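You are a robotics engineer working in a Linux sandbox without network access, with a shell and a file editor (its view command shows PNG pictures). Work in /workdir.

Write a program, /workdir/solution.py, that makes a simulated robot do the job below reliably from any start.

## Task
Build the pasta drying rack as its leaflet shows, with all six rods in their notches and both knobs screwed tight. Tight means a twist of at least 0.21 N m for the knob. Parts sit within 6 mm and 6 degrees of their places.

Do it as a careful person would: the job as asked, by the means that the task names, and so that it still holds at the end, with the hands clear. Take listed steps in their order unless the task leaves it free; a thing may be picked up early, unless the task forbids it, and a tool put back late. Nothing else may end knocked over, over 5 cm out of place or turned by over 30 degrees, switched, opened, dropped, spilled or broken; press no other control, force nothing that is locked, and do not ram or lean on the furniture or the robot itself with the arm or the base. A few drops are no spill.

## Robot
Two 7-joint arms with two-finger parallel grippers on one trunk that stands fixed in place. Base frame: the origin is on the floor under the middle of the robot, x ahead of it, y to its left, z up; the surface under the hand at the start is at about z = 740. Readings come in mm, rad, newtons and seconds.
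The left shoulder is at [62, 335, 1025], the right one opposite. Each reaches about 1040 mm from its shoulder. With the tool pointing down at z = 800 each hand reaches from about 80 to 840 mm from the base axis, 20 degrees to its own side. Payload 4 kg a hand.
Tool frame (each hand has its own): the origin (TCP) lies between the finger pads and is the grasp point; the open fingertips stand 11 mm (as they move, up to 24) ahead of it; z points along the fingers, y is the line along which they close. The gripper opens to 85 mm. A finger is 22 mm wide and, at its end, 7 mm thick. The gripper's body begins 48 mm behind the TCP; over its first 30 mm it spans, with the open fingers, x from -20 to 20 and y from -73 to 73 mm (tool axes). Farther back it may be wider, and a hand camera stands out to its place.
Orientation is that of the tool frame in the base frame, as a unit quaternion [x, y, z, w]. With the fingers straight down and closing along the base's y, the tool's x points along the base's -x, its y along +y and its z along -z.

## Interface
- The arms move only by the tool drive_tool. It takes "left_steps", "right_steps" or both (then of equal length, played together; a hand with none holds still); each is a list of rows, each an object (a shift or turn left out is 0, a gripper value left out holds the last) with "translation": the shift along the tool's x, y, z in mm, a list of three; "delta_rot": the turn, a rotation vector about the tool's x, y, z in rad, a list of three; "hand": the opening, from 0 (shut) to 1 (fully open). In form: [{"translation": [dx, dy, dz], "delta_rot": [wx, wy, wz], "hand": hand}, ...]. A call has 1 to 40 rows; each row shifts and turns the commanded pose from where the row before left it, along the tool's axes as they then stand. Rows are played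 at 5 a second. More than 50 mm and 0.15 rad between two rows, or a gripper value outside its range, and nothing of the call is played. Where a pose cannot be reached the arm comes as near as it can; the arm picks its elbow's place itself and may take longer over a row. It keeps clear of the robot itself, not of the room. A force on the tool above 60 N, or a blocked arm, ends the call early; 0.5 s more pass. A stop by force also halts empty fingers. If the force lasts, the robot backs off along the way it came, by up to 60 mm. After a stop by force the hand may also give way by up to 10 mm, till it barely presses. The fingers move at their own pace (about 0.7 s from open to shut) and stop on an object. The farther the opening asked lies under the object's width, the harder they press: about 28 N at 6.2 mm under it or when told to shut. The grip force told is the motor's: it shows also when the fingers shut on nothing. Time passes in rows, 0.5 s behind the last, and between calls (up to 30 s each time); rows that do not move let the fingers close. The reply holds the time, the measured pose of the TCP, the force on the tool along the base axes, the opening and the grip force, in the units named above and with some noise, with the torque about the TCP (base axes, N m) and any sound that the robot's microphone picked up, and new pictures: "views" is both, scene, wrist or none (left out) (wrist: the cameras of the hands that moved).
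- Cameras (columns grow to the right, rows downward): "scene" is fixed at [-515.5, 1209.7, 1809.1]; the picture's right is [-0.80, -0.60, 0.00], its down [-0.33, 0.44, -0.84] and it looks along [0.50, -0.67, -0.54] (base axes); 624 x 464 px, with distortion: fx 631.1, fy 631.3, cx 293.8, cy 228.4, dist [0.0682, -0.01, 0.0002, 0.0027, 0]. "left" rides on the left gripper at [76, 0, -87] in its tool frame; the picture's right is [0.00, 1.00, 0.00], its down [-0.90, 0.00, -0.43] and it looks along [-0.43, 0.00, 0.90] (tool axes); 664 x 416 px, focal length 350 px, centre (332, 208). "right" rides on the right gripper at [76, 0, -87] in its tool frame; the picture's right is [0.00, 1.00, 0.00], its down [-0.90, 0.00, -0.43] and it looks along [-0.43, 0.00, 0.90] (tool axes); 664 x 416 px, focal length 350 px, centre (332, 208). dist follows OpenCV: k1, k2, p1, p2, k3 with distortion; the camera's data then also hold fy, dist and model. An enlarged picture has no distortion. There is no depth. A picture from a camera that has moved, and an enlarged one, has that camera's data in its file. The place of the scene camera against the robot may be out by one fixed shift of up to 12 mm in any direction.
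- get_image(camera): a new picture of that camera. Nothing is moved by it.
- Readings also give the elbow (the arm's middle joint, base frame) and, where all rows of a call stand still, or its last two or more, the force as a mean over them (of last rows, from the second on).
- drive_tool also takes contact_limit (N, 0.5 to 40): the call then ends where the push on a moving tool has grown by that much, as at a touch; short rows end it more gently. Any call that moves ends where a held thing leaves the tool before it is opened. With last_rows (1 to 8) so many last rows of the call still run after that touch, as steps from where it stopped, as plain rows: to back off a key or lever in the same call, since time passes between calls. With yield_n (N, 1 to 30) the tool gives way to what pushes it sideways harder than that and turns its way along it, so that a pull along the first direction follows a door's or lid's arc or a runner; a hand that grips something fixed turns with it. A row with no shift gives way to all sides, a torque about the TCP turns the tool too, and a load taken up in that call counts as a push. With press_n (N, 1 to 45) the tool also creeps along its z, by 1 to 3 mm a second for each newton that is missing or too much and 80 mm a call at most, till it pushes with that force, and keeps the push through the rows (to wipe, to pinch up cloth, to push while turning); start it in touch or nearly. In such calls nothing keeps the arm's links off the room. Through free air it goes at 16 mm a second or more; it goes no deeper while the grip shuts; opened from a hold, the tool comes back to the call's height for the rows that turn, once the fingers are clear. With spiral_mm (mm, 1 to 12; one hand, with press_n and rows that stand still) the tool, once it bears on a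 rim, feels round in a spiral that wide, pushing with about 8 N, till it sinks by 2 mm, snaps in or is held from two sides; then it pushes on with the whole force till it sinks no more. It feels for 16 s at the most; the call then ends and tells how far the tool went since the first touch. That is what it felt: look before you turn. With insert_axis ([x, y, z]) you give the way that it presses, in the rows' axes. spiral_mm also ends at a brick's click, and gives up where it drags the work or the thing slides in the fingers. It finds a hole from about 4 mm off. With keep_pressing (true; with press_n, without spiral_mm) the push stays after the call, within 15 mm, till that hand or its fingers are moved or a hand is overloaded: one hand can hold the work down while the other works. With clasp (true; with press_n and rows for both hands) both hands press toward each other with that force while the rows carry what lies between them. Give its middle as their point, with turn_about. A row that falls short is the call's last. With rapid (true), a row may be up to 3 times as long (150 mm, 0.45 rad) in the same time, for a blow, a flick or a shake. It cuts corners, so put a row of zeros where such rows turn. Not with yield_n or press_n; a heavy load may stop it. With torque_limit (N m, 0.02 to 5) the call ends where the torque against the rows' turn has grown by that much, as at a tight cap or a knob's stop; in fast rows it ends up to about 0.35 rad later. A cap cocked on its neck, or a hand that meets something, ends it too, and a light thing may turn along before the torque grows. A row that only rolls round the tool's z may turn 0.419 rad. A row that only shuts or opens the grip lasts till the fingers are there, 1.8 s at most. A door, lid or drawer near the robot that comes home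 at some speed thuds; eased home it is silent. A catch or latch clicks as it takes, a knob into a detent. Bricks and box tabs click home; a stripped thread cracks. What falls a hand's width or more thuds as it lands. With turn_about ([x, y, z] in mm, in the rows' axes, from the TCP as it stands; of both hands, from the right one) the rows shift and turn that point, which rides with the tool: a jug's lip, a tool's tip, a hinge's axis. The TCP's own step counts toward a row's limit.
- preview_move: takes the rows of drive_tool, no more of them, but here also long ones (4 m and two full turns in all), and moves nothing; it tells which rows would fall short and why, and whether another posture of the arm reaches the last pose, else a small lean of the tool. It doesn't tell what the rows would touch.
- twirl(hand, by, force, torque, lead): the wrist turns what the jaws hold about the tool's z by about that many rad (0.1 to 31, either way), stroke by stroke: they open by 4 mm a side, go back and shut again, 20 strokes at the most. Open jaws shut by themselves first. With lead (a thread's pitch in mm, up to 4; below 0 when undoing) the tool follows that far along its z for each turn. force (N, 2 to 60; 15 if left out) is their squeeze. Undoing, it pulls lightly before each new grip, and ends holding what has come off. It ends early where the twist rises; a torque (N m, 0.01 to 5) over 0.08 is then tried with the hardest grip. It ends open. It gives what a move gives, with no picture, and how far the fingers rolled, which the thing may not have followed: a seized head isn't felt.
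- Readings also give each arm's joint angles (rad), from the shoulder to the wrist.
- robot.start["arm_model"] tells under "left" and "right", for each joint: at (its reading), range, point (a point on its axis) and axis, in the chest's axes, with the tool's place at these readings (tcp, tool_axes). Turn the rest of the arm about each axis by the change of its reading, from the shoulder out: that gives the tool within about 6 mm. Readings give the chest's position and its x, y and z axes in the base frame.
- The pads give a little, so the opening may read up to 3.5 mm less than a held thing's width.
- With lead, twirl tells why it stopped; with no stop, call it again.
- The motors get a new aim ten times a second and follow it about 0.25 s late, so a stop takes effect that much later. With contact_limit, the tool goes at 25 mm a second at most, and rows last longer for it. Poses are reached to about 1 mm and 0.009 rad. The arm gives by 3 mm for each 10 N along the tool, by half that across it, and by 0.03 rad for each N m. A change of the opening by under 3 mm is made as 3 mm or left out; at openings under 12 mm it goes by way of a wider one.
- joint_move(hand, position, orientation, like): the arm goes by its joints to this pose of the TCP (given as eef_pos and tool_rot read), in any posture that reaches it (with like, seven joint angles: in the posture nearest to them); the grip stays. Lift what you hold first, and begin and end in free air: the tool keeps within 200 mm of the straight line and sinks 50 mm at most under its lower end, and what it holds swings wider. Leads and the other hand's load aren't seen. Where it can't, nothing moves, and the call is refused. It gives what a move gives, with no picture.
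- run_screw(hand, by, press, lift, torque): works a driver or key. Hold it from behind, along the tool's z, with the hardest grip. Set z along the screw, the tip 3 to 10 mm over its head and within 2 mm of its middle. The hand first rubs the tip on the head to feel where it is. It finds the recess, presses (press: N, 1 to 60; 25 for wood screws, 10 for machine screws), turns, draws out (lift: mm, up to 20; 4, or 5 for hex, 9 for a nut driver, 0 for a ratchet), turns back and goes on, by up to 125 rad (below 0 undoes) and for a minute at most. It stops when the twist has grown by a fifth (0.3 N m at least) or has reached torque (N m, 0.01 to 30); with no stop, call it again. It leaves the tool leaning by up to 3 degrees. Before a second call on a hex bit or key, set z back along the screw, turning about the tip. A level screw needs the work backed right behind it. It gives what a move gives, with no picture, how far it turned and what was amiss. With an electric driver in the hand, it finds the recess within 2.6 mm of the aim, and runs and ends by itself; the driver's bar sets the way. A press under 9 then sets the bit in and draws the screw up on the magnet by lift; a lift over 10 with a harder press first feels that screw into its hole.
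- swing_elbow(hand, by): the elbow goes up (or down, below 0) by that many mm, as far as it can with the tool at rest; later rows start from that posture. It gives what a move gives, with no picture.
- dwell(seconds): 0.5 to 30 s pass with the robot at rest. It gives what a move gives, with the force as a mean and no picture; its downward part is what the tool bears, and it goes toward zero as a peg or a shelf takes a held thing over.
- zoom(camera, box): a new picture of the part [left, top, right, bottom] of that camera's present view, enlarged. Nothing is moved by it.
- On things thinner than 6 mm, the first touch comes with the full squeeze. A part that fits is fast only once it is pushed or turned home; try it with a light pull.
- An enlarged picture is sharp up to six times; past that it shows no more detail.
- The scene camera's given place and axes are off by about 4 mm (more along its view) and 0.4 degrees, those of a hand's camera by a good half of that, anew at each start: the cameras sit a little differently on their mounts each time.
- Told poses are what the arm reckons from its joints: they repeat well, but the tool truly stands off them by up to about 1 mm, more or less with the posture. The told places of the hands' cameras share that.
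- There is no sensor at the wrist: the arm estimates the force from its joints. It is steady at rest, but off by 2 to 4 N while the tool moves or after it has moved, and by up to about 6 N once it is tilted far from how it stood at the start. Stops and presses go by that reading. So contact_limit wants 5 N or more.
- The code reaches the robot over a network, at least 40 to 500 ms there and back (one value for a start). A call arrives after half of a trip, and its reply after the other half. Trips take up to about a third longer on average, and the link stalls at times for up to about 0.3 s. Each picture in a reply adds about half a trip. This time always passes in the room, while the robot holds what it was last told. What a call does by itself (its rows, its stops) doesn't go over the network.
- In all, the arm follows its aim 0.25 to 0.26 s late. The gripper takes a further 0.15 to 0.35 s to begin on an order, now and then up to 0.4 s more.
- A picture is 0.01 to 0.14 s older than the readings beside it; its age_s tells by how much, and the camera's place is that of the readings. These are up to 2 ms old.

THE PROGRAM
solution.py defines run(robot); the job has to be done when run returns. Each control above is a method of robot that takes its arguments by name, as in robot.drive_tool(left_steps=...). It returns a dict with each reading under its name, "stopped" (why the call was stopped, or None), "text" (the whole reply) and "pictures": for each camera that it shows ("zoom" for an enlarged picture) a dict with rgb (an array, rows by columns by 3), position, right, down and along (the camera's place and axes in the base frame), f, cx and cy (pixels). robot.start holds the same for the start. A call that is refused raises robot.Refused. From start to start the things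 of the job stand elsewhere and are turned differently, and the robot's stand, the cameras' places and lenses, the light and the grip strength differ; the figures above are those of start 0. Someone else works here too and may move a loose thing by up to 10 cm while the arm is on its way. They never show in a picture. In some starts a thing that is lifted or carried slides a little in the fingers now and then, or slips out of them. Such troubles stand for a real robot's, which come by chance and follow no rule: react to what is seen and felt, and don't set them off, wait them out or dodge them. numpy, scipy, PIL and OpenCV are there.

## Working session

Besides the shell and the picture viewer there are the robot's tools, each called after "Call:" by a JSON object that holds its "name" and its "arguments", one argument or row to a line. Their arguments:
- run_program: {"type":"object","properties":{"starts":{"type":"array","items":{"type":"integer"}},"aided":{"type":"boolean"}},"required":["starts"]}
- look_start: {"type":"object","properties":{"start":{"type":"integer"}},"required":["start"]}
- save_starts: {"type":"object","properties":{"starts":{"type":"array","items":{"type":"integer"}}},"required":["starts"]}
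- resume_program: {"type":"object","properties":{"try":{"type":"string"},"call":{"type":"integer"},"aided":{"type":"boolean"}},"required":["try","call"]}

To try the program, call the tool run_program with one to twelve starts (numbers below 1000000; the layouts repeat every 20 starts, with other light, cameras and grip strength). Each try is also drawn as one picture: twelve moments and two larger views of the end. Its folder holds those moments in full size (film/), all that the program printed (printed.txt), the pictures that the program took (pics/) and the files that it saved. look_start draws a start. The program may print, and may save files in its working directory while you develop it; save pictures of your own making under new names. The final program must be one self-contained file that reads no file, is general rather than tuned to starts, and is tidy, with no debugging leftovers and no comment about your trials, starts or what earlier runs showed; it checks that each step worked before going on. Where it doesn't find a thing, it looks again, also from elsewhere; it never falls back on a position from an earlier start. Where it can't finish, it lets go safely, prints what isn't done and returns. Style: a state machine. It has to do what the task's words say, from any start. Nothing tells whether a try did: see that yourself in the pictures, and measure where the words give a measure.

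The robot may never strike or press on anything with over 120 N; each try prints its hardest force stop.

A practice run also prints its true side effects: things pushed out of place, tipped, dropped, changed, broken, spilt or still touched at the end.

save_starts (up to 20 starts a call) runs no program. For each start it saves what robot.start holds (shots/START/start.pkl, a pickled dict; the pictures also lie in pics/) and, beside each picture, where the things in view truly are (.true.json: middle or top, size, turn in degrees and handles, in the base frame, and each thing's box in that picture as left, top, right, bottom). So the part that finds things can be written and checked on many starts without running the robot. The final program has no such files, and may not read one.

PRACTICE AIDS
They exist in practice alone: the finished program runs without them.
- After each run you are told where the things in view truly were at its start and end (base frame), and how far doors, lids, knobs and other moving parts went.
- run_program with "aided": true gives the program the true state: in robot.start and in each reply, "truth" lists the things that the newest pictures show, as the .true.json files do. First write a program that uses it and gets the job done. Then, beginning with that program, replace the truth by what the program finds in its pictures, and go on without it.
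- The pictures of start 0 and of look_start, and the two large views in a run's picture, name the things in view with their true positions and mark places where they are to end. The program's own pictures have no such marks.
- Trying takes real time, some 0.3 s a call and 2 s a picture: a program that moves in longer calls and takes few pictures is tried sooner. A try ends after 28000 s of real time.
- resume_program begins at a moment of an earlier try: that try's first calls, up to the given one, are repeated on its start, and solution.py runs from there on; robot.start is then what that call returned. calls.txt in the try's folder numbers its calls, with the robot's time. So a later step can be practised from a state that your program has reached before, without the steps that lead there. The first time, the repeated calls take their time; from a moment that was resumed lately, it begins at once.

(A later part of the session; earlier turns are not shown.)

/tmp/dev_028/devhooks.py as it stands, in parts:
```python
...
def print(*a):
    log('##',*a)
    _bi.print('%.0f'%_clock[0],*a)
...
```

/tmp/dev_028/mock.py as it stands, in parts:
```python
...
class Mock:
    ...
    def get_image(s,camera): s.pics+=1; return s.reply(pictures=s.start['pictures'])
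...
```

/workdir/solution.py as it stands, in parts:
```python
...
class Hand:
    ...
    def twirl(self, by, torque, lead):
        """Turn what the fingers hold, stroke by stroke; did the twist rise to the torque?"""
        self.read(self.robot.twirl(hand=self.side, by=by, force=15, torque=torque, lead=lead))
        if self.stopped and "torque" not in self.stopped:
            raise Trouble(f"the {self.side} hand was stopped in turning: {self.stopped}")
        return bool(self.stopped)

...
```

```bash
cd /workdir; cat dev/p7_job.py
```

```text
# ----------------------------------------------------------------------------
# The job
# ----------------------------------------------------------------------------

TOUCH = 8.0
THREAD_PITCH = 1.0
TIGHT = 0.30
SEATED = (4.5, 4.0)
ON_STUD = (10.0, 12.0)
ON_RIM = 33.5
ONE_END_IN = 7.5
SCREWED_DOWN = 3.0
HEADROOM = 45.0
LEEWAY = 1.2
PATIENCE = 7
PECKS = [(0, 0), (1, 0), (-1, 0), (0, 1), (0, -1), (2, 0), (-2, 0), *rectangle(2.2, 2.2)]


def between_pads(fit, width):
    """Can fingers at this opening be holding a shape that is so fitted in the tool's frame?"""
    pads = lattice((-9, 0, 9), (0,), fingertip(width) - np.arange(3, 40, 6), 0)
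    return Clutter([(fit.shape, fit.pose)]).gaps(np.array(pads)).min() < 1


class State(enum.Enum):
    SURVEY = enum.auto()
    CHOOSE = enum.auto()
    APPROACH = enum.auto()
    PICK = enum.auto()
    SHOVE = enum.auto()
    LAY_DOWN = enum.auto()
    ALIGN = enum.auto()
    INSERT = enum.auto()
    SCREW = enum.auto()
    CHECK = enum.auto()
    REVIEW = enum.auto()
    RECOVER = enum.auto()
    FINISH = enum.auto()
    END = enum.auto()


class Job:
    """The state machine that builds the rack. Each state is a method that gives the next state."""

    def __init__(self, robot):
        self.robot = robot
        self.place = Workplace(robot)
        self.finder = Finder(self.place)
        self.plan = None
        self.way_out = None
        self.stale = False
        self.reviewed = False
        self.progress, self.troubles, self.carries, self.alignments = 0, 0, 0, 0

    def run(self, state=State.SURVEY):
        while state is not State.END:
            try:
                state = getattr(self, state.name.lower())()
            except Exception as trouble:
                print(f"{state.name}: {trouble}")
                self.troubles += 1
                if state is State.FINISH:
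                    state = State.END
                else:
                    state = State.RECOVER if self.troubles < PATIENCE + 2 else State.FINISH
        self.report()

    def report(self):
        left = Counter(slot.kind.name for slot in self.place.slots if not slot.done)
        if left:
            print("Not done:", ", ".join(f"{name} ({count})" for name, count in left.items()))
        else:
            print("The rack is built and both knobs are tight.")

    # Looking

    def loose_parts(self, kind):
        """The loose parts of a kind, after a close look at those that were not seen well."""
        loose = self.place.loose
        for part in [part for part in loose if part.kind is kind and not part.sure]:
            if not self.finder.inspect(part):
                loose.remove(part)
        return [part for part in loose if part.kind is kind]

    def look_twice(self, hand, part):
        """Pictures of a part from here and from a little to the side, where the hand then stays."""
        views = [hand.look(part.corners)]
        for side in (65, -65, 35, -35):
            aside = shift(z=15) @ hand.tool @ shift(40 if part.kind is RODS else 0, side)
            if self.place.within_reach(hand, aside):
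                hand.drive(aside)
                return views + [hand.look(part.corners)]
        return views

    def find_load(self, hand, view, far=True):
        """The held part's pose in the hand, or None. The pads fix it across; along them it may slide and swing."""
        load, views = hand.load, [view.in_tool_frame()]
        shape, across = load.kind.shape, np.abs(load.pose[1, :3]) > 0.8
        screens = [(body, inv(view.tool) @ pose) for body, pose in self.place.bodies()]

        def deviation(slack):
            if shape is KNOB:
                return spread(0.6 + slack / 3, (1 + slack, 1 + slack, 4 + slack))
            return spread(np.where(across, 0.7, slack + shape.axis), np.where(across, slack, 0.5))

        best = unmoved = Fit(views, shape, load.pose, deviation(0.4), screens)
        if shape is ROD and unmoved.support > SURE:  # Only its width shows, not its ends, which tells nothing finer.
            return unmoved.pose
        for slack in (3.0, 12.0):
            fit = Fit(views, shape, load.pose, deviation(slack), screens)
            if fit.support > best.support + (0.15 if shape is ROD else 0.08) and between_pads(fit, hand.width):
                # Light on a post's rounded edges can make it look nearer or farther, but moves neither of its ends.
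                if shape is not POST or unmoved.support < SURE or fit.difference(unmoved.pose) > 1.5:
                    best = fit
        if far and unmoved.support < SURE and shape is not KNOB:
            slides = (0,) if shape is ROD else range(-90, 91, 15)
            guesses = [turn("y", swing) @ load.pose @ shift(*slide * shape.axis)
                       for swing in range(-45, 46, 15) for slide in slides]
            fit = best_fit(views, shape, guesses, deviation(6.0), screens)
            end_on = abs(unit(views[0].camera[:3, 3]) @ fit.pose[:3, :3] @ shape.axis) > 0.93
            better = fit.support > SURE and fit.gain() > (1.9 if shape is ROD else 1.25) * best.gain()
            if better and between_pads(fit, hand.width) and not end_on:
                best = fit
        return best.pose if best.support > SEEN else None

    def measure_load(self, hand, view):
        """Bring the held part's pose in the hand up to date; gives how far it has moved, in mm and degrees."""
        before, pose = hand.load.pose, self.find_load(hand, view)
        hand.load.sure = pose is not None
        if pose is None:
            raise Trouble(f"the {hand.load.kind.name} can't be made out in the hand")
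        hand.load.pose = pose
        return gap(before, pose)

    def measure_height(self, hand, seat):
        """How high the held part's nose still stands over the seat."""
        load, pose = hand.load, self.find_load(hand, hand.look(), far=False)
        load.pose = load.pose if pose is None else pose
        return apply(hand.tool @ load.pose, load.kind.nose)[:, 2].max() - apply(seat, load.kind.nose)[:, 2].max()

    def measure_supports(self, slot, views, mm):
        """Bring the rack's model into line with what these views show of a slot's supports."""
        place, parts = self.place, self.place.supports(slot)
        if not parts:
            fit = Fit(views, BASE, on_table(place.base), spread((mm, mm, 0.6), (0.1, 0.1, mm / 3)), place.bodies()[1:])
            if fit.length < IN_SIGHT:
                return False
            if fit.support < SEEN:
                raise Lost("the base is not where it was")
            place.move_rack(fit.pose @ inv(place.base))
        found = False
        for part in parts:
            main = part.kind is parts[0].kind
            deviation = spread((mm, mm, 0.7), (0.3, 0.3, 0.8)) if main else spread((1, 1, 0.4), (0.2, 0.2, 0.8))
            fit = Fit(views, part.kind.shape, part.pose, deviation, place.bodies(part))
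            if main and fit.length > (3 if found else 1) * IN_SIGHT and fit.support < LIKELY:
                raise Lost(f"a {part.kind.name} of the rack is not where it was")
            if fit.support < LIKELY or (main and fit.length < IN_SIGHT):
                continue
            if main and not found:
                top = apply(inv(part.pose), (place.base @ slot.pose)[:3, 3]) * (part.kind is POSTS)
                place.move_rack(shift(*(apply(fit.pose, top) - apply(part.pose, top))))
            part.pose, found = fit.pose, True
        return found or not parts

    # States

    def survey(self):
        """Look over the whole table."""
        if self.troubles >= PATIENCE:
            return State.FINISH
        self.finder.survey()
        self.stale = False
        return State.CHOOSE

    def choose(self):
        """Settle on the next part, its slot, the hand and the grip."""
        place = self.place
        if self.stale:
            return State.SURVEY
        done = sum(slot.done for slot in place.slots)
        if done > self.progress:
            self.progress, self.troubles, self.carries = done, 0, 0
        slots = place.open_slots()
        self.carries += 1
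        if not slots or self.carries > 3 * PATIENCE:
            return State.FINISH
        kind = slots[0].kind
        if kind is KEEPERS and len(slots) == 2 and not self.reviewed:
            return State.REVIEW

        place.settle([RODS])
        parts, empty = self.loose_parts(kind), [slot for slot in place.slots if slot.kind is kind and not slot.part]
        for part, slot in itertools.product(parts, empty):
            part.normalise()
            if within(place.misfit(slot, part), ON_STUD if kind is KNOBS else SEATED):
                place.loose.remove(part)
                slot.part = part
                return State.CHOOSE
        free = [slot for slot in slots if not slot.part]
        tightening = first_of(place.tightening_plan(slot) for slot in slots if slot.part)
        self.plan = tightening or place.carry_plan(parts, free)
        if not self.plan:
            for part in parts:
                part.failed, part.sure = (), False
            parts = self.loose_parts(kind)
            self.plan = place.carry_plan(parts, free) or place.shove_plan(parts)
        if not self.plan:
            raise Trouble(f"no {kind.name} is in sight that can be gripped and brought to its place")
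        return State.APPROACH

    def approach(self):
        """Go to the part and see whether it and its neighbours still lie so that the grip will do."""
        place, part, pick = self.place, self.plan.part, self.plan.pick
        hand, kind, part.pose = pick.hand, part.kind, pick.pose
        hand.grip(pick.grasp.opening)
        try:
            place.travel(hand, shift(*pick.door) @ part.pose @ pick.grasp.tool, pick.joints)
        except Blocked:
            part.failed += ((hand, pick.grasp),)
            return State.CHOOSE
        views = self.look_twice(hand, part)
        fit = refit(views, part, place.screens(part))
        if fit.support < SEEN:
            raise Lost(f"the {kind.name} is not where it was")
        part.pose = nearest_twin(fit.pose, kind.twins, part.pose)
        part.normalise()
        for other in place.loose:
            if other.sure and other is not part and gap(other.pose, part.pose)[0] < 80:
                fit = confirm(views, other, place.screens(other))
                if fit.merit() > SURE:
                    other.pose = fit.pose
        if not within(gap(part.pose, pick.pose), (25, 15)):
            return State.CHOOSE
        access = place.access(hand, pick.grasp, kind.shape, part.pose, LIFT, place.clutter(part), LEEWAY)
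        if not access:
            part.failed += ((hand, pick.grasp),)
            return State.CHOOSE
        self.plan.pick = access
        return State.PICK if pick.grasp.width else State.SHOVE

    def pick(self):
        """Come down on the part by feel, grip it and lift it; a knob that sits on its stud stays there."""
        place, part, pick = self.place, self.plan.part, self.plan.pick
        hand, grasp = pick.hand, pick.grasp
        tool = pick.pose @ grasp.tool
        hand.drive(shift(*pick.door) @ tool)
        self.way_out = hand, hand.tool, grasp.opening
        hand.descend(shift(*pick.door * 0.4) @ tool, [(0, 0, fingertip(grasp.opening))], unit(pick.door), 0.7)
        hand.drive(tool, 5, contact_limit=TOUCH)
        hand.rest()
        if gap(hand.tool, tool)[0] > 3.5:
            part.failed += ((hand, grasp),)
            raise Lost(f"the fingers met something on their way to the {part.kind.name}")
        hand.grip(0)
        hand.rest()
        if abs(hand.width - grasp.width) > 4:
            part.failed += ((hand, grasp),)
            raise Lost(f"the fingers missed the {part.kind.name}")
        if part in place.built:
            return State.SCREW

        place.loose.remove(part)
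        hand.load, hand.load_width = Part(part.kind, inv(hand.tool) @ part.pose), hand.width
        hand.load.pose[1, 3] = 0.0
        self.way_out = hand, shift(z=LIFT) @ hand.tool, grasp.opening
        hand.nudge(LIFT * UP, 15)
        self.way_out, self.alignments = None, 0
        if not within(self.measure_load(hand, hand.look()), (15, 12)):
            raise Trouble(f"the {part.kind.name} has slid in the fingers")
        return State.ALIGN if self.plan.slot else State.LAY_DOWN

    def shove(self):
        """Press lightly on the part with shut fingers and drag it into the clear."""
        part, press, end = self.plan.part, self.plan.pick, self.plan.put
        hand, tool = press.hand, press.pose @ press.grasp.tool
        hand.drive(shift(*press.door) @ tool)
        self.way_out = hand, hand.tool, 0.0
        hand.drive(shift(z=12) @ tool)
        hand.drive(shift(z=-7) @ tool, 2, contact_limit=TOUCH - 2)
        hand.nudge((*(end.pose - press.pose)[:2, 3], 0), 2, press_n=TOUCH - 2)
        hand.nudge(12 * UP)
        self.leave()
        part.pose = shift(*(end.pose - press.pose)[:2, 3] / (2 if part.kind is RODS else 1)) @ part.pose
        part.failed, part.sure = (), False
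        return State.CHOOSE

    def lay_down(self):
        """Set the held part on its free place; by feel alone if its pose in the hand is unknown or allows no better."""
        place, put = self.place, self.plan.put
        hand, load = put.hand, put.hand.load
        tool = put.pose @ put.grasp.tool
        self.come_over(put, tool, LIFT)
        pose = self.find_load(hand, hand.look())
        load.pose = inv(put.grasp.tool) if pose is None else pose
        if pose is not None and (adapted := place.as_held(put, put.pose, LIFT)):
            put, tool = adapted, put.pose @ inv(pose)
            place.travel(hand, shift(z=LIFT) @ tool, put.joints)
            hand.drive(shift(z=LIFT if self.stale else 14) @ tool)
        else:
            self.stale = True
        self.way_out = hand, shift(z=LIFT) @ tool, put.grasp.opening
        for _ in range(3):
            hand.drive(shift(z=-4) @ tool, 3, contact_limit=TOUCH - 2)
            if hand.tool[2, 3] < tool[2, 3] + 10:
                break
        place.loose.append(self.let_go(put))
        if self.plan.put is self.plan.pick:
            place.loose[-1].failed = ((hand, self.plan.pick.grasp),)
        return State.CHOOSE

    def come_over(self, access, tool, height):
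        """Carry the load to this height over a pose of the tool or, since it may slide on the way, to well above it."""
        with contextlib.suppress(Blocked):
            return self.place.travel(access.hand, shift(z=height + HEADROOM) @ tool, access.joints)
        self.place.travel(access.hand, shift(z=height) @ tool, access.joints)

    def let_go(self, access):
        """Ease off, open and leave; gives the part as it was left."""
        hand = access.hand
        hand.rest()
        if hand.force[2] > 4:
            hand.nudge(0.3 * (hand.force[2] - 2) * UP)
        part = Part(hand.load.kind, hand.tool @ hand.load.pose)
        hand.load = None
        self.way_out = hand, shift(*access.door) @ hand.tool, access.grasp.opening
        self.leave()
        return part

    def leave(self):
        """Go back into free air the way the hand came, with open fingers unless they hold a part."""
        hand, tool, opening = self.way_out
        self.way_out = None
        if not hand.load:
            hand.grip(opening)
        hand.drive(tool, 15)

    def align(self):
        """Hold the part over its seat and measure both, from two places; begin again if the part slides meanwhile."""
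        place, slot, put = self.place, self.plan.slot, self.plan.put
        hand, kind = put.hand, slot.kind
        self.alignments += 1
        seat = place.seat(slot, put.pose)
        self.come_over(put, seat @ put.grasp.tool, kind.hover)
        self.measure_load(hand, hand.look())
        put = place.as_held(put, seat, kind.hover)
        if not put or self.alignments > 3:
            raise Trouble(f"the {kind.name} has slid too far in the fingers")
        self.plan.put = put
        place.travel(hand, shift(z=kind.hover) @ seat @ inv(hand.load.pose), put.joints)
        views = []
        for x, y, up in kind.sights:
            tool = shift(z=kind.hover + up) @ seat @ inv(hand.load.pose)
            tool = shift(*(x * unit(tool[:3, 0] * (1, 1, 0)) + y * tool[:3, 1])) @ tool
            if not place.within_reach(hand, tool, 1.0):
                tool = shift(z=kind.hover) @ seat @ inv(hand.load.pose) @ shift(y=np.sign(y) * 30)
            hand.drive(tool)
            views.append(hand.look())
            if not within(self.measure_load(hand, views[-1]), (8, 6)):
                hand.nudge(HEADROOM * UP)
                return State.ALIGN
            found = self.measure_supports(slot, views, 4.0 - len(views))
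            seat = place.seat(slot, seat)
        if not found:
            raise Lost(f"the place for the {kind.name} is not in sight")
        hand.drive(shift(z=kind.hover + kind.sights[-1][2]) @ seat @ inv(hand.load.pose))
        return State.INSERT

    def insert(self):
        """Lower the part by feel; where it lands on a rim, try again a little to one side."""
        slot, put = self.plan.slot, self.plan.put
        hand, kind = put.hand, slot.kind
        seat = self.place.seat(slot, put.pose)
        home = ONE_END_IN if kind is RODS and self.alignments > 1 else kind.home
        for count, (x, y) in enumerate(np.multiply(PECKS[:5] if self.alignments == 1 else PECKS, kind.play) + kind.aim):
            tool = seat @ inv(hand.load.pose)
            self.way_out = hand, shift(z=kind.hover) @ tool, put.grasp.opening
            tool = shift(*x * np.cross(tool[:3, 1], UP) + y * tool[:3, 1]) @ tool
            hand.descend(shift(z=kind.entry + 3) @ tool, apply(hand.load.pose, kind.nose))
            hand.drive(shift(z=kind.stop) @ tool, kind.pace, contact_limit=TOUCH)
            height = self.measure_height(hand, seat)
            if height > home and kind is POSTS and count > 1:
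                hand.feel_in()
                height = self.measure_height(hand, seat)
                if home < height < ON_RIM:  # On the rim it can be pushed up between the fingers, which doesn't show.
                    hand.load.pose = inv(hand.tool) @ shift(z=ON_RIM - height) @ hand.tool @ hand.load.pose
                    height = ON_RIM
            if height > home:
                hand.nudge(max(kind.entry + 3 - height, 3) * UP, 8)
            elif kind is KNOBS:
                slot.part, slot.tight, hand.load = Part(kind, hand.tool @ hand.load.pose), False, None
                return State.SCREW
            else:
                slot.part = self.let_go(put)
                return State.CHECK
        self.leave()
        if self.alignments < 2:
            return State.ALIGN
        raise Trouble(f"the {kind.name} doesn't go in")

    def screw(self):
        """Turn the knob, which the fingers hold on its stud, till the twist rises with the knob down on the keeper."""
        place, slot, put = self.place, self.plan.slot, self.plan.put
        hand, knob = put.hand, slot.part
        seat = place.seat(slot)
        for _ in range(8):
            self.way_out = hand, shift(*put.door) @ hand.tool, KNOB_OPENING
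            stopped = hand.twirl(3 * np.pi, TIGHT, THREAD_PITCH)
            fit = confirm([hand.look()], knob, place.screens(knob))
            if fit.support < LIKELY:
                place.loose.append(Part(KNOBS, knob.pose, sure=False))
                slot.part = None
                raise Lost("the knob is not on its stud")
            knob.pose = fit.pose
            if stopped and knob.pose[2, 3] - seat[2, 3] < SCREWED_DOWN:
                slot.tight = True
                self.way_out = hand, shift(*put.door) @ hand.tool, KNOB_OPENING
                self.leave()
                return State.CHECK
            hand.nudge(knob.pose[:3, 3] - (hand.tool @ inv(put.grasp.tool))[:3, 3])
            if stopped:
                hand.twirl(-2 * np.pi, TIGHT, -THREAD_PITCH)
        raise Trouble("the knob doesn't come tight")

    def check(self):
        """Does the part sit in its seat? One that was let go part of the way in may have dropped home."""
        place, slot = self.place, self.plan.slot
        hand, part = self.plan.put.hand, slot.part
        views = self.look_twice(hand, part)
        guesses = [part]
        if not within(place.misfit(slot, part), SEATED):
            guesses.append(Part(part.kind, place.seat(slot, part.pose)))
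        fit = max((confirm(views, guess, place.screens(part)) for guess in guesses), key=Fit.gain)
        if fit.support > SEEN:
            part.pose = fit.pose
            self.measure_supports(slot, views, 2.0)
            part.pose = fit.pose
            part.normalise()
        if fit.support < SEEN or not within(place.misfit(slot, part), SEATED):
            slot.part, part.sure = None, False
            place.loose.append(part)
        return State.CHOOSE

    def review(self):
        """Before the keepers shut them in: do all rods still lie in their notches?"""
        place = self.place
        slots = [slot for slot in place.slots if slot.kind is RODS]
        views = self.finder.close_views(np.vstack([slot.part.corners for slot in slots]), 330, place.screens())
        self.measure_supports(slots[0], views, 3.0)
        place.settle([RODS])
        self.reviewed = True
        for slot in slots:
            if Fit(views, ROD, slot.part.pose, spread((1, 1, 1.5), 0.4), place.screens(slot.part)).support < SEEN:
                place.loose.append(Part(RODS, slot.part.pose, sure=False))
                slot.part = None
        return State.CHOOSE

    def recover(self):
        """Get clear of the work, lay back what the hand holds, and look at everything anew."""
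        self.stale = True
        for hand in self.place.hands:
            hand.still = False
            with contextlib.suppress(Lost):
                hand.rest()
        if self.way_out:
            self.leave()
        if self.plan and self.plan.pick.hand.load:
            self.plan.put, self.plan.slot = self.plan.pick, None
            return State.LAY_DOWN
        return State.SURVEY

    def finish(self):
        """Set down what is still held, by feel, and stand both arms clear."""
        if self.way_out:
            self.leave()
        for hand in self.place.hands:
            if hand.load:
                hand.nudge((TABLE_Z - hand.tool[2, 3]) * UP, 5, contact_limit=TOUCH)
                self.let_go(self.plan.pick)
        for hand in self.place.hands:
            self.place.park(hand)
        return State.END


def run(robot):
    Job(robot).run()
```

```bash
cd /workdir; awk '$2>1440 && $2<1800' runs/028_start165/calls.txt | awk '{printf "%s:%s:%s  ", $1,$2,$4} NR%6==0{print ""}' ; ls runs/028_start165/pics | sort -n | awk -F_ '$1>760' | grep png | tr '\n' ' '; echo; ls runs/028_start160/pics | sort -n | awk -F_ '$1>880 && $1<1010' | grep png | tr '\n' ' '; cat runs/028_start160/pics/911_right.json 2>/dev/null | head -40
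```

```text
776:1447.8:twirl  777:1449.1:dwell  778:1449.4:get_image  779:1451.5:drive_tool  780:1452.8:dwell  781:1453.1:zoom  
782:1454.7:drive_tool  783:1456.0:dwell  784:1456.3:zoom  785:1487.9:drive_tool  786:1491.1:joint_move  787:1493.2:joint_move  
788:1494.5:joint_move  789:1497.3:joint_move  790:1499.5:joint_move  791:1500.8:dwell  792:1501.1:zoom  793:1502.8:drive_tool  
794:1504.1:dwell  795:1504.4:zoom  796:1506.5:drive_tool  797:1507.7:drive_tool  798:1508.7:drive_tool  799:1509.7:drive_tool  
800:1510.8:drive_tool  801:1511.9:drive_tool  802:1512.9:drive_tool  803:1513.9:drive_tool  804:1515.9:drive_tool  805:1517.2:dwell  
806:1518.8:drive_tool  807:1520.1:dwell  808:1521.9:drive_tool  809:1523.2:dwell  810:1523.5:get_image  811:1526.2:joint_move  
812:1527.5:dwell  813:1527.8:get_image  814:1529.4:joint_move  815:1530.6:drive_tool  816:1533.0:drive_tool  817:1534.3:dwell  
818:1535.8:drive_tool  819:1537.6:drive_tool  820:1550.8:drive_tool  821:1553.1:joint_move  822:1556.1:joint_move  823:1562.2:joint_move  
824:1564.5:joint_move  825:1565.8:dwell  826:1567.1:dwell  827:1569.9:joint_move  828:1571.7:joint_move  829:1573.1:joint_move  
830:1576.0:joint_move  831:1578.7:joint_move  832:1581.4:joint_move  833:1583.2:joint_move  834:1587.4:joint_move  835:1589.8:joint_move  
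836:1591.4:drive_tool  837:1592.7:dwell  838:1593.0:get_image  839:1595.9:joint_move  840:1597.2:dwell  841:1597.5:get_image  
842:1602.1:joint_move  843:1606.1:joint_move  844:1608.1:joint_move  845:1610.3:joint_move  846:1612.9:drive_tool  847:1614.2:dwell  
848:1614.5:get_image  849:1618.8:joint_move  850:1620.1:dwell  851:1620.4:get_image  852:1624.0:joint_move  853:1627.4:joint_move  
854:1628.7:dwell  855:1629.0:get_image  856:1631.9:joint_move  857:1633.2:dwell  858:1633.5:get_image  859:1635.7:joint_move  
860:1637.0:dwell  861:1637.3:get_image  862:1641.3:joint_move  863:1644.6:joint_move  864:1645.9:dwell  865:1646.2:get_image  
866:1648.2:joint_move  867:1649.5:dwell  868:1649.8:get_image  869:1667.7:joint_move  870:1668.9:dwell  871:1669.2:zoom  
872:1672.8:joint_move  873:1674.1:dwell  874:1674.4:zoom  875:1679.3:joint_move  876:1680.6:dwell  877:1680.9:zoom  
878:1705.8:drive_tool  879:1708.0:joint_move  880:1710.6:joint_move  881:1716.8:joint_move  882:1718.8:joint_move  883:1721.4:joint_move  
884:1723.7:joint_move  885:1726.1:joint_move  886:1727.4:dwell  887:1727.7:zoom  888:1729.1:drive_tool  889:1730.4:dwell  
890:1730.7:zoom  891:1732.5:drive_tool  892:1733.9:drive_tool  893:1734.9:drive_tool  894:1736.0:drive_tool  895:1738.0:drive_tool  
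896:1739.3:dwell  897:1740.7:drive_tool  898:1742.0:dwell  899:1743.8:drive_tool  900:1745.0:dwell  901:1745.3:get_image  
902:1750.6:joint_move  903:1755.0:joint_move  904:1759.5:joint_move  905:1763.9:joint_move  906:1765.2:dwell  907:1765.5:get_image  
908:1767.0:joint_move  909:1768.4:drive_tool  910:1770.4:drive_tool  911:1771.7:dwell  912:1773.1:drive_tool  913:1774.9:drive_tool  
914:1777.1:drive_tool  915:1779.0:joint_move  916:1781.7:joint_move  917:1784.3:joint_move  918:1786.7:joint_move  919:1788.7:joint_move  
920:1790.0:dwell  921:1790.3:zoom  922:1791.9:drive_tool  923:1793.2:dwell  924:1793.5:zoom  925:1795.7:drive_tool  
926:1797.1:drive_tool  927:1798.1:drive_tool  928:1799.1:drive_tool  761_zoom.png 764_zoom.png 767_zoom.png 770_zoom.png 776_zoom.png 779_zoom.png 790_left.png 794_left.png 798_left.png 801_left.png 812_left.png 816_left.png 820_left.png 825_left.png 829_left.png 834_left.png 837_zoom.png 840_zoom.png 848_zoom.png 851_zoom.png 866_left.png 870_left.png 897_right.png 900_right.png 908_left.png 911_left.png 915_left.png 918_left.png 921_left.png 925_left.png 928_left.png 931_zoom.png 934_zoom.png 937_zoom.png 948_zoom.png 951_zoom.png 962_right.png 968_right.png 982_zoom.png 985_zoom.png 1005_left.png 1010_left.png 1014_left.png 1017_left.png 1024_left.png 1027_left.png 1032_left.png 1036_left.png 1040_left.png 1045_left.png 1048_zoom.png 1051_zoom.png 
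884_right.png 889_zoom.png 892_zoom.png 898_zoom.png 904_zoom.png 910_zoom.png 913_zoom.png 916_zoom.png 925_zoom.png 928_zoom.png 939_right.png 943_right.png 947_right.png 950_right.png 965_right.png 979_right.png 982_right.png 989_left.png 992_left.png 996_left.png 999_left.png 1002_left.png 1006_left.png 1009_left.png 
```

View /workdir/runs/028_start160/film/09_1354s.png

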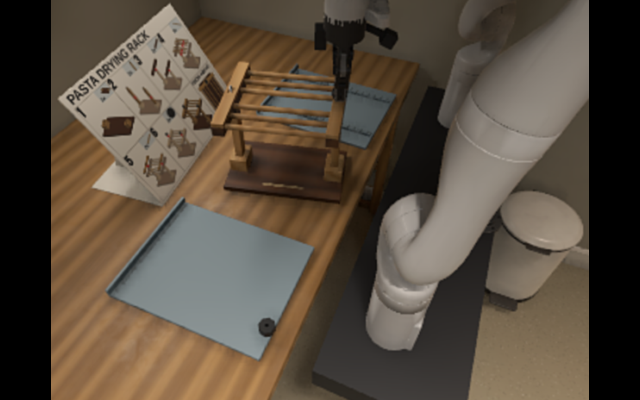

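```bash
cd /workdir; cat > dev/diag.py <<'EOF'
import numpy as np
from PIL import Image


def show(tag, r):
    print("==", tag, r.get("stopped"))
    for k, v in r.items():
        if k not in ("pictures", "text", "arm_model", "stopped") and not k.startswith("chest"):
            print("  ", k, np.round(v, 3).tolist() if not isinstance(v, (str, dict)) else v)
    print("   text:", r.get("text", "")[:600].replace("\n", " | "))


def run(robot):
    s = robot.start
    show("start", s)
    print("arm_model", s.get("arm_model"))
    print("chest", s.get("chest position"), s.get("chest axes"))
    for cam in ("scene", "left", "right"):
        Image.fromarray(np.asarray(robot.get_image(camera=cam)["pictures"][cam]["rgb"])).save(f"diag_{cam}.png")
    if s["clock"] < 1400:
        for k in range(5):
            r = robot.twirl(hand="right", by=2.3, force=15, torque=0.3, lead=1.0)
            print(k, r["stopped"], np.round(r["right_joint angles"], 2), r["right_elbow"], r["right_eef_pos"], r["text"][:300].replace("\n", " | "))
            if r["stopped"]:
                break
EOF
cp dev/diag.py solution.py
```

```text
(no output)
```

Call:
{"name": "resume_program", "arguments": {
  "try": "028_start160",
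  "call": 910
}}

```text
start 160: the program ran to its end; ended at 1415 s after 8 calls; force stops 0; side effects: none; picture: runs/029_start160/film.png
truly, at the start (base frame, mm): rack base middle [403.0, 39.0, 767.0], turned -166.0 degrees; post middle [446.0, 255.0, 764.0], turned 90.0 degrees; notched arm middle [449.0, 385.0, 761.0], turned -90.0 degrees; keeper strip middle [497.0, -256.0, 763.0], turned 177.0 degrees; post middle [446.0, 317.0, 764.0], turned 90.0 degrees; notched arm middle [435.0, 463.0, 761.0], turned 71.0 degrees; keeper strip middle [542.0, -258.0, 763.0], turned 177.0 degrees; rod middle [268.0, -246.0, 764.0], turned -93.0 degrees; rod middle [305.0, -247.0, 764.0], turned -93.0 degrees; rod middle [342.0, -249.0, 764.0], turned -93.0 degrees; rod middle [379.0, -251.0, 764.0], turned -93.0 degrees; rod middle [416.0, -253.0, 764.0], turned -93.0 degrees; rod middle [453.0, -254.0, 764.0], turned -93.0 degrees; knob middle [265.0, 431.0, 760.0], turned -77.0 degrees; knob middle [245.0, 215.0, 752.0], turned 122.0 degrees; rod board middle [409.0, -252.0, 753.0], turned -93.0 degrees
truly, at the end (base frame, mm): rack base middle [403.0, 39.0, 767.0], turned -166.0 degrees; post middle [514.0, 67.0, 870.0], turned 14.0 degrees; notched arm middle [292.0, 11.0, 949.0], turned 15.0 degrees; keeper strip middle [292.0, 11.0, 965.0], turned -165.0 degrees; post middle [291.0, 11.0, 870.0], turned -167.0 degrees; notched arm middle [514.0, 67.0, 949.0], turned -165.0 degrees; keeper strip middle [514.0, 67.0, 965.0], turned 15.0 degrees; rod middle [410.0, 12.0, 953.0], turned -166.0 degrees; rod middle [418.0, -21.0, 953.0], turned -166.0 degrees; rod middle [386.0, 99.0, 953.0], turned -166.0 degrees; rod middle [428.0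, -53.0, 953.0], turned -166.0 degrees; rod middle [377.0, 132.0, 953.0], turned 14.0 degrees; rod middle [395.0, 66.0, 953.0], turned 14.0 degrees; knob middle [265.0, 431.0, 760.0], turned -77.0 degrees; knob middle [292.0, 11.0, 984.0], turned 165.0 degrees; rod board middle [407.0, -252.0, 753.0], turned -93.0 degrees
0.0, 0.0, 1.0], [-0.4993, 0.8664, 0.0], [-0.3976, -0.2291, -0.8885], [0.5232, 0.7389, -0.4247], [-0.7931, 0.6045, 0.0746], [0.606, 0.7955, -0.0033], [0.0025, 0.0022, 1.0]], 'slides': [False, False, False, False, False, False, False], 'tcp': [488.6, -424.8, 35.5], 'tool_axes': [[-1.0, -0.0022, 0.0025], [-0.0022, 1.0, -0.0022], [-0.0025, -0.0022, -1.0]]}}
chest [-0.0, 0.2, 1024.7] [[1.0, 0.0, 0.0], [0.0, 1.0, 0.0], [0.0, 0.0, 1.0]]
0 None [ 1.06  0.29  0.14  1.66 -0.07  1.2  -1.76] [124.0, -228.0, 1427.9] [291.9, 10.9, 1003.5] clock: 1340.7 | left_eef_pos: [439.1, 535.9, 1423.6] | left_tool_rot: [0.444, 0.773, 0.387, 0.237] | left_contact_force: [1.7, 0.3, 0.3] | left_mean force: [1.7, 0.66, 0.4] | left_torque: [-0.08, 0.23, -0.13] | left_grip_width: 84.8 | left_finger_force: 0.0 | left_joint angles: [-0.508, -0.202, -0.003, 1.208, -0.00
1 None [ 1.05  0.27  0.13  1.68 -0.07  1.18 -1.97] [121.2, -233.0, 1429.9] [291.1, 9.8, 1003.2] clock: 1358.2 | left_eef_pos: [439.1, 535.9, 1423.6] | left_tool_rot: [0.444, 0.773, 0.387, 0.237] | left_contact_force: [2.4, 1.4, 0.1] | left_mean force: [2.38, 1.45, 0.08] | left_torque: [-0.16, 0.18, -0.31] | left_grip_width: 84.8 | left_finger_force: 0.1 | left_joint angles: [-0.508, -0.202, -0.003, 1.208, -0.
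2 None [ 1.06  0.27  0.13  1.69 -0.05  1.17 -2.19] [119.9, -234.9, 1429.9] [291.2, 8.9, 1003.4] clock: 1375.3 | left_eef_pos: [439.1, 535.9, 1423.6] | left_tool_rot: [0.444, 0.773, 0.387, 0.237] | left_contact_force: [2.6, 1.1, 1.0] | left_mean force: [2.72, 1.0, 0.76] | left_torque: [-0.21, 0.33, -0.3] | left_grip_width: 84.8 | left_finger_force: 0.0 | left_joint angles: [-0.508, -0.202, -0.003, 1.208, -0.00
3 None [ 1.06  0.26  0.13  1.7  -0.05  1.16 -2.4 ] [118.0, -236.9, 1431.0] [291.4, 8.5, 1003.4] clock: 1391.9 | left_eef_pos: [439.1, 535.9, 1423.6] | left_tool_rot: [0.444, 0.773, 0.387, 0.237] | left_contact_force: [1.6, 2.3, -0.1] | left_mean force: [1.51, 2.39, -0.08] | left_torque: [-0.26, 0.15, -0.43] | left_grip_width: 84.8 | left_finger_force: 0.1 | left_joint angles: [-0.508, -0.202, -0.003, 1.208, -
4 None [ 1.07  0.26  0.14  1.7  -0.05  1.16 -2.62] [117.1, -236.2, 1431.0] [291.6, 7.4, 1003.2] clock: 1414.5 | left_eef_pos: [439.1, 535.9, 1423.6] | left_tool_rot: [0.444, 0.773, 0.387, 0.237] | left_contact_force: [2.4, 1.0, -0.6] | left_mean force: [2.36, 1.01, -0.59] | left_torque: [-0.07, 0.15, -0.22] | left_grip_width: 84.8 | left_finger_force: 0.0 | left_joint angles: [-0.508, -0.202, -0.003, 1.208, -
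```

Call:
{"name": "resume_program", "arguments": {
  "try": "028_start165",
  "call": 824
}}

```text
start 165: the program ran to its end; ended at 1566 s after 3 calls; force stops 1, the hardest at 60 N; side effects: none; picture: runs/030_start165/film.png
truly, at the start (base frame, mm): rack base middle [445.0, 125.0, 767.0], turned -163.0 degrees; post middle [496.0, 305.0, 764.0], turned 90.0 degrees; notched arm middle [499.0, 435.0, 761.0], turned -90.0 degrees; keeper strip middle [541.0, -162.0, 763.0], turned -178.0 degrees; post middle [496.0, 367.0, 764.0], turned 90.0 degrees; notched arm middle [545.0, 523.0, 761.0], turned -68.0 degrees; keeper strip middle [586.0, -160.0, 763.0], turned -178.0 degrees; rod middle [312.0, -171.0, 764.0], turned -88.0 degrees; rod middle [349.0, -170.0, 764.0], turned -88.0 degrees; rod middle [386.0, -168.0, 764.0], turned -88.0 degrees; rod middle [423.0, -167.0, 764.0], turned -88.0 degrees; rod middle [460.0, -165.0, 764.0], turned -88.0 degrees; rod middle [497.0, -164.0, 764.0], turned -88.0 degrees; knob middle [285.0, 299.0, 755.0], turned -84.0 degrees; knob middle [366.0, 522.0, 760.0], turned -76.0 degrees; pasta rack leaflet middle [787.0, 122.0, 873.0], turned -76.0 degrees
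truly, at the end (base frame, mm): rack base middle [445.0, 125.0, 767.0], turned -163.0 degrees; post middle [335.0, 92.0, 870.0], turned -163.0 degrees; notched arm middle [335.0, 92.0, 949.0], turned 17.0 degrees; keeper strip middle [335.0, 92.0, 965.0], turned -163.0 degrees; post middle [555.0, 159.0, 870.0], turned 18.0 degrees; notched arm middle [554.0, 159.0, 949.0], turned -161.0 degrees; keeper strip middle [554.0, 159.0, 965.0], turned -162.0 degrees; rod middle [426.0, 184.0, 953.0], turned 17.0 degrees; rod middle [463.0, 66.0, 953.0], turned 17.0 degrees; rod middle [453.0, 99.0, 953.0], turned 17.0 degrees; rod middle [436.0, 152.0, 953.0], turned 17.0 degrees; rod middle [415.0, 217.0, 953.0], turned 17.0 degrees; rod middle [473.0, 34.0, 953.0], turned -163.0 degrees; knob middle [430.0, 400.0, 765.0], turned -60.0 degrees; knob middle [554.0, 159.0, 980.0], turned 174.0 degrees
 -257.1, 1418.1]
   stops so far 1, the hardest at 60 N
   stopped (right hand) the force on the tool passed its limit at 60 N (the readings are from after the stop); the commanded pose is now the measured one
   text: clock: 1564.5 | left_eef_pos: [438.2, 536.8, 1424.3] | left_tool_rot: [0.842, 0.29, 0.448, -0.075] | left_contact_force: [0.9, -1.3, 2.8] | left_torque: [0.36, 0.5, 0.11] | left_grip_width: 40.9 | left_finger_force: 0.0 | left_joint angles: [-0.478, -0.202, 0.019, 1.206, 0.003, 1.196, -0.164] | left_elbow: [-18.0, 296.0, 1437.1] | right_eef_pos: [203.1, -483.3, 1691.0] | right_tool_rot: [0.618, -0.268, 0.705, -0.222] | right_contact_force: [2.8, -1.1, 0.5] | right_torque: [-0.27, 0.35, 0.0] | right_grip_width: 41.2 | right_finger_force: 0.1 | right_joint angles: [-0.562, -0.375, 0.876, 0.883, -1.241, 1.559, -0.03] | right_el
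arm_model {'left': {'at': [0.10053, 0.5997, -0.57561, 1.29346, 0.32079, 1.34006, 2.47174], 'range': [[-3.05433, 3.05433], [-2.19911, 2.19911], [-3.05433, 3.05433], [0.03491, 2.53073], [-3.05433, 3.05433], [-2.04204, 2.04204], [-3.05433, 3.05433]], 'point': [[60.0, 330.0, -128.4], [60.5, 335.3, 0.0], [179.3, 329.8, 173.7], [294.1, 312.8, 349.3], [449.9, 182.1, 303.4], [530.7, 118.0, 279.2], [530.5, 117.9, 111.7]], 'axis': [[0.0, 0.0, -1.0], [0.1003, 0.995, 0.0], [0.5615, -0.0566, 0.8255], [0.5313, 0.7895, -0.3072], [0.7639, -0.6032, -0.2294], [0.6197, 0.7849, -0.0004], [-0.0008, 0.0001, -1.0]], 'slides': [False, False, False, False, False, False, False], 'tcp': [530.3, 117.9, -30.3], 'tool_axes': [[-1.0, -0.0016, 0.0008], [-0.0016, 1.0, 0.0001], [-0.0008, 0.0001, -1.0]]}, 'right': {'at': [-0.59114, 0.53512, -1.27601, 1.40848, 0.50999, 1.56294, 2.49704], 'range': [[-3.05433, 3.05433], [-2.19911, 2.19911], [-3.05433, 3.05433], [0.03491, 2.53073], [-3.05433, 3.05433], [-2.04204, 2.04204], [-3.05433, 3.05433]], 'point': [[60.0, -330.0, -128.4], [57.0, -334.5, 0.0], [142.5, -399.5, 181.0], [228.3, -454.9, 365.1], [391.6, -325.2, 366.7], [476.1, -261.4, 366.0], [476.2, -261.2, 198.5]], 'axis': [[0.0, 0.0, 1.0], [0.5573, 0.8303, 0.0], [-0.4233, 0.2842, -0.8603], [-0.5216, 0.6999, 0.4879], [-0.7994, -0.6007, 0.0071], [-0.6007, 0.7995, -0.0003], [-0.0007, -0.0002, 1.0]], 'slides': [False, False, False, False, False, False, False], 'tcp': [476.3, -261.2, 56.5], 'tool_axes': [[-1.0, 0.0002, -0.0007], [0.0002, 1.0, 0.0002], [0.0007, 0.0002, -1.0]]}}
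chest [0.0, -0.1, 1024.7] [[1.0, 0.0001, 0.0], [-0.0001, 1.0, 0.0], [0.0, 0.0, 1.0]]
```

```bash
cd /workdir; cp /tmp/solution_028.py solution.py
```

```text
(no output)
```

```bash
cd /workdir; grep -v "^arm_model" runs/029_start160/printed.txt | cut -c1-260 | head -32; echo ------; grep -v "^arm_model" runs/030_start165/printed.txt | cut -c1-200 | head -32; ls runs/030_start165 runs/030_start165/pics | head -30
```

```text
== start None
   clock 1331.5
   left_eef_pos [439.1, 535.9, 1423.6]
   left_tool_rot [0.444, 0.773, 0.387, 0.237]
   left_contact_force [1.2, 1.1, 0.5]
   left_torque [-0.14, 0.25, -0.23]
   left_grip_width 84.8
   left_finger_force 0.1
   left_joint angles [-0.508, -0.202, -0.003, 1.208, -0.005, 1.192, -1.593]
   left_elbow [-16.0, 294.1, 1437.0]
   right_eef_pos [291.7, 13.1, 1005.0]
   right_tool_rot [0.751, 0.66, -0.001, -0.007]
   right_contact_force [0.7, -0.9, 1.1]
   right_torque [-0.07, 0.05, 0.03]
   right_grip_width 29.5
   right_finger_force 32.8
   right_joint angles [0.913, 0.291, -0.065, 1.649, 0.003, 1.199, 0.464]
   right_elbow [137.9, -237.8, 1428.0]
   taken 
   text: taken
chest [-0.0, 0.2, 1024.7] [[1.0, 0.0, 0.0], [0.0, 1.0, 0.0], [0.0, 0.0, 1.0]]
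0 None [ 1.06  0.29  0.14  1.66 -0.07  1.2  -1.76] [124.0, -228.0, 1427.9] [291.9, 10.9, 1003.5] clock: 1340.7 | left_eef_pos: [439.1, 535.9, 1423.6] | left_tool_rot: [0.444, 0.773, 0.387, 0.237] | left_contact_force: [1.7, 0.3, 0.3] | left_mean force: [1.7, 0
1 None [ 1.05  0.27  0.13  1.68 -0.07  1.18 -1.97] [121.2, -233.0, 1429.9] [291.1, 9.8, 1003.2] clock: 1358.2 | left_eef_pos: [439.1, 535.9, 1423.6] | left_tool_rot: [0.444, 0.773, 0.387, 0.237] | left_contact_force: [2.4, 1.4, 0.1] | left_mean force: [2.38, 1
2 None [ 1.06  0.27  0.13  1.69 -0.05  1.17 -2.19] [119.9, -234.9, 1429.9] [291.2, 8.9, 1003.4] clock: 1375.3 | left_eef_pos: [439.1, 535.9, 1423.6] | left_tool_rot: [0.444, 0.773, 0.387, 0.237] | left_contact_force: [2.6, 1.1, 1.0] | left_mean force: [2.72, 1
3 None [ 1.06  0.26  0.13  1.7  -0.05  1.16 -2.4 ] [118.0, -236.9, 1431.0] [291.4, 8.5, 1003.4] clock: 1391.9 | left_eef_pos: [439.1, 535.9, 1423.6] | left_tool_rot: [0.444, 0.773, 0.387, 0.237] | left_contact_force: [1.6, 2.3, -0.1] | left_mean force: [1.51, 
4 None [ 1.07  0.26  0.14  1.7  -0.05  1.16 -2.62] [117.1, -236.2, 1431.0] [291.6, 7.4, 1003.2] clock: 1414.5 | left_eef_pos: [439.1, 535.9, 1423.6] | left_tool_rot: [0.444, 0.773, 0.387, 0.237] | left_contact_force: [2.4, 1.0, -0.6] | left_mean force: [2.36, 
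------
== start stopped (right hand): the force on the tool passed its limit at 60 N (the readings are from after the stop); the commanded pose is now the measured one
   clock 1564.5
   left_eef_pos [438.2, 536.8, 1424.3]
   left_tool_rot [0.842, 0.29, 0.448, -0.075]
   left_contact_force [0.9, -1.3, 2.8]
   left_torque [0.36, 0.5, 0.11]
   left_grip_width 40.9
   left_finger_force 0.0
   left_joint angles [-0.478, -0.202, 0.019, 1.206, 0.003, 1.196, -0.164]
   left_elbow [-18.0, 296.0, 1437.1]
   right_eef_pos [203.1, -483.3, 1691.0]
   right_tool_rot [0.618, -0.268, 0.705, -0.222]
   right_contact_force [2.8, -1.1, 0.5]
   right_torque [-0.27, 0.35, 0.0]
   right_grip_width 41.2
   right_finger_force 0.1
   right_joint angles [-0.562, -0.375, 0.876, 0.883, -1.241, 1.559, -0.03]
   right_elbow [-71.0, -257.1, 1418.1]
   stops so far 1, the hardest at 60 N
   stopped (right hand) the force on the tool passed its limit at 60 N (the readings are from after the stop); the commanded pose is now the measured one
   text: clock: 1564.5 | left_eef_pos: [438.2, 536.8, 1424.3] | left_tool_rot: [0.842, 0.29, 0.448, -0.075] | left_contact_force: [0.9, -1.3, 2.8] | left_torque: [0.36, 0.5, 0.11] | left_grip_width: 4
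chest [0.0, -0.1, 1024.7] [[1.0, 0.0001, 0.0], [-0.0001, 1.0, 0.0], [0.0, 0.0, 1.0]]
runs/030_start165:
calls.txt
diag_left.png
diag_right.png
diag_scene.png
film
film.png
pics
printed.txt
solution.py

runs/030_start165/pics:
883_scene.json
883_scene.png
884_left.json
884_left.png
885_right.json
885_right.png
```

```bash
cd /workdir; grep -h -i -A0 "twirl" runs/026_start128/log.txt | cut -c1-420 | head -14; echo; grep -l -i "blocked\|robot's body" runs/0*/printed.txt; grep -h -i "robot's body\|was blocked" runs/0*/printed.txt | sort | uniq -c; cat dev/world.py; cat dev/devhooks.py | head -80
```

```text
runs/005_start7/printed.txt
runs/009_start15/printed.txt
runs/028_start160/printed.txt
      1 RECOVER: the right arm was stopped: stopped in row 1 (right hand): the arm was blocked (forearm on the robot's body); the commanded pose is now the measured one
      1 SCREW: the right hand was stopped in turning: the arm was blocked (forearm on the robot's body); the commanded pose is now the measured one
      1 SURVEY: the right arm was stopped: stopped (right hand): the arm was blocked (upper arm on something outside); the commanded pose is now the measured one
      1 {'stopped': None, 'text': "left hand would fall short: row 1 (row 1: the arm would meet the robot's body; short by 170.0 mm and 0.0 rad; another posture of the arm reaches the last pose)", 'left hand would fall short': "row 1 (row 1: the arm would meet the robot's body; short by 170.0 mm and 0.0 rad; another posture of the arm reaches the last pose)", 'truth': [{'name': 'rack base', 'centre': [432.0, 129.0, 767.0], 'size': [280.0, 170.0, 54.0], 'yaw': -94.0, 'tilt': 0, 'foot_top_z': [740.0, 794.0]}, {'name': 'post', 'centre': [437.0, 346.0, 764.0], 'size': [18.0, 28.0, 224.0], 'yaw': 89.0, 'tilt': 90, 'foot_top_z':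 [750.0, 778.0]}, {'name': 'notched arm', 'centre': [442.0, 476.0, 761.0], 'size': [26.0, 224.0, 22.0], 'yaw': -91.0, 'tilt': 0, 'foot_top_z': [750.0, 772.0]}, {'name': 'keeper strip', 'centre': [487.0, -195.0, 763.0], 'size': [26.0, 224.0, 10.0], 'yaw': 178.0, 'tilt': 0, 'foot_top_z': [758.0, 768.0]}, {'name': 'post', 'centre': [438.0, 408.0, 764.0], 'size': [18.0, 28.0, 224.0], 'yaw': 89.0, 'tilt': 90, 'foot_top_z': [750.0, 778.0]}, {'name': 'notched arm', 'centre': [383.0, 559.0, 761.0], 'size': [26.0, 224.0, 22.0], 'yaw': 111.0, 'tilt': 0, 'foot_top_z': [750.0, 772.0]}, {'name': 'keeper strip', 'centre': [532.0, -197.0, 763.0], 'size': [26.0, 224.0, 10.0], 'yaw': 178.0, 'tilt': 0, 'foot_top_z': [758.0, 768.0]}, {'name': 'rod', 'centre': [258.0, -189.0, 764.0], 'size': [236.0, 12.0, 12.0], 'yaw': -92.0, 'tilt': 11, 'foot_top_z': [757.0, 771.0]}, {'name': 'rod', 'centre': [295.0, -190.0, 764.0], 'size': [236.0, 12.0, 12.0], 'yaw': -92.0, 'tilt': 11, 'foot_top_z': [757.0, 771.0]}, {'name': 'rod', 'centre': [332.0, -191.0, 764.0], 'size': [236.0, 12.0, 12.0], 'yaw': -92.0, 'tilt': 11, 'foot_top_z': [757.0, 771.0]}, {'name': 'rod', 'centre': [369.0, -192.0, 764.0], 'size': [236.0, 12.0, 12.0], 'yaw': -92.0, 'tilt': 11, 'foot_top_z': [757.0, 771.0]}, {'name': 'rod', 'centre': [406.0, -193.0, 764.0], 'size': [236.0, 12.0, 12.0], 'yaw': -92.0, 'tilt': 11, 'foot_top_z': [757.0, 771.0]}, {'name': 'rod', 'centre': [443.0, -194.0, 764.0], 'size': [236.0, 12.0, 12.0], 'yaw': -92.0, 'tilt': 11, 'foot_top_z': [757.0, 771.0]}, {'name': 'knob', 'centre': [287.0, 303.0, 755.0], 'size': [32.0, 32.0, 20.0], 'yaw': -180.0, 'tilt': 90, 'foot_top_z': [734.0, 776.0]}, {'name': 'knob', 'centre': [250.0, 452.0, 760.0], 'size': [32.0, 32.0, 20.0], 'yaw': -17.0, 'tilt': 0, 'foot_top_z': [750.0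, 770.0]}, {'name': 'pasta rack leaflet', 'centre': [719.0, 215.0, 873.0], 'size': [420.0, 193.0, 265.0], 'yaw': -82.0, 'tilt': 0, 'foot_top_z': [740.0, 1005.0]}], 'pictures': {}}
# exec after sv.py: world(n, upto) gives a Workplace of layout n with the steps below upto built
from lay import things
import types
def truth_of(n):
    T=things(n)
    for r in sorted(glob.glob('runs/01[568]_start*')):
        if int(r[-2:])%20==n:
            for f in ('/data.pkl','/survey1.pkl'):
                if os.path.exists(r+f): T=pickle.load(open(r+f,'rb'))['truth']
    return T
def world(n,upto=6):
    rb=types.SimpleNamespace(start=pickle.load(open(f'/workdir/shots/{n}/start.pkl','rb')),truth=truth_of(n))
    W=Workplace(rb); F=Finder(W); F.overview=lambda:None; F.uncalibrated=[]; _truth_survey(F)
    for s in W.slots:
        if s.step<upto:
            p=next(p for p in W.loose if p.kind is s.kind); W.loose.remove(p); p.pose=W.base@s.pose; s.part=p
    for h in W.hands: h.joints=np.r_[REST[h.side],0.]
    return W


import pickle as _pk, time as _tm, os as _os, builtins as _bi
_log=open('log.txt','w',buffering=1); _n=[0]; _clock=[0]; VERBOSE=[True]; _fits=open('fits.pkl','wb')
def log(*a):
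    _bi.print('%6.1f'%_clock[0],*a,file=_log)
def print(*a):
    log('##',*a)
    _bi.print('%.0f'%_clock[0],*a)
def show(T):
    return '%s %s'%(np.round(T[:3,3],1).tolist(),np.round(Rotation.from_matrix(T[:3,:3]).as_euler('ZYX',degrees=True),1).tolist())
def sh6(six): return '['+' '.join('%.2f'%x for x in six*[1,1,1,57.3,57.3,57.3])+']'
np.set_printoptions(precision=2,suppress=True,linewidth=200)
import warnings; warnings.filterwarnings('ignore','Gimbal')
_look=Hand.look
def _look2(self,*a,**k):
    v=_look(self,*a,**k); _n[0]+=1; v.n=_n[0]
    _pk.dump(dict(png=cv2.imencode('.png',v.rgb)[1],f=v.focal,c=v.centre,camera=v.camera,tool=v.tool,width=v.width,side=self.side,
                  load=self.load and (self.load.kind.name,self.load.pose)),open('v%03d.pkl'%v.n,'wb'))
    return v
Hand.look=_look2
_fit=Fit.__init__
def _fit2(self,views,shape,guess,deviation,screens=(),*a,**k):
    _fit(self,views,shape,guess,deviation,screens,*a,**k)
    if VERBOSE[0]:
        ns=[getattr(v,'n',0) for v in views]; held=bool(views) and views[0].tool is LEVEL
        log('   fit',shape.name+'*'*held,ns,show(self.pose),'d',sh6(untwist(inv(guess)@self.pose)),'sup %.2f len %d'%(self.support,self.length))
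        _pk.dump((ns,shape.name,guess,deviation,self.pose,[(s.name,p) for s,p in screens],self.support,held),_fits); _fits.flush()
Fit.__init__=_fit2
_cal=calibrate
def calibrate(hand,*a):
    VERBOSE[0]=False; m=hand.mount
    try: p=_cal(hand,*a)
    finally: VERBOSE[0]=True
    log('calibrated',hand.side,len(a[0]),sh6(untwist(inv(m)@hand.mount)),show(p)); return p
_read=Hand.read
def _read2(self,reply):
    self.reply=reply; _clock[0]=reply['clock']
    if reply['stopped']: log('   STOP',self.side,reply['stopped'][:150])
    extra=[l for l in reply['text'].split('\n') if l.strip() and not l.startswith(('left_','right_','clock','chest','left joints','right joints'))]
    if extra and not reply['stopped']: log('   >>',self.side,' | '.join(extra)[:300])
    _read(self,reply)
Hand.read=_read2
_jump=Hand.jump
def _jump2(self,goal,joints):
    t=_clock[0]; _jump(self,goal,joints)
    log('  jump',self.side,show(goal),'dq %.2f'%np.abs(self.joints-joints).max(),'dt %.1f'%(_clock[0]-t))
Hand.jump=_jump2
_drive=Hand.drive
def _drive2(self,goal,pace=30.0,**o):
    _drive(self,goal,pace,**o)
    if o: log('  guarded',self.side,'left',(self.tool[:3,3]-goal[:3,3]).round(1),'F',self.force)
Hand.drive=_drive2
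_descend=Hand.descend
def _descend2(self,goal,points,*a,**k):
    t=_clock[0]; _descend(self,goal,points,*a,**k)
    log('  descended',(apply(self.tool,points)-apply(goal,points)).round(2).tolist(),'dt %.1f'%(_clock[0]-t))
Hand.descend=_descend2
_rest=Hand.rest
def _rest2(self):
    T=self.tool; s=self.still; _rest(self)
    if not s and gap(T,self.tool)[0]>0.15: log('  creep',sh6(untwist(inv(T)@self.tool)))
Hand.rest=_rest2
```

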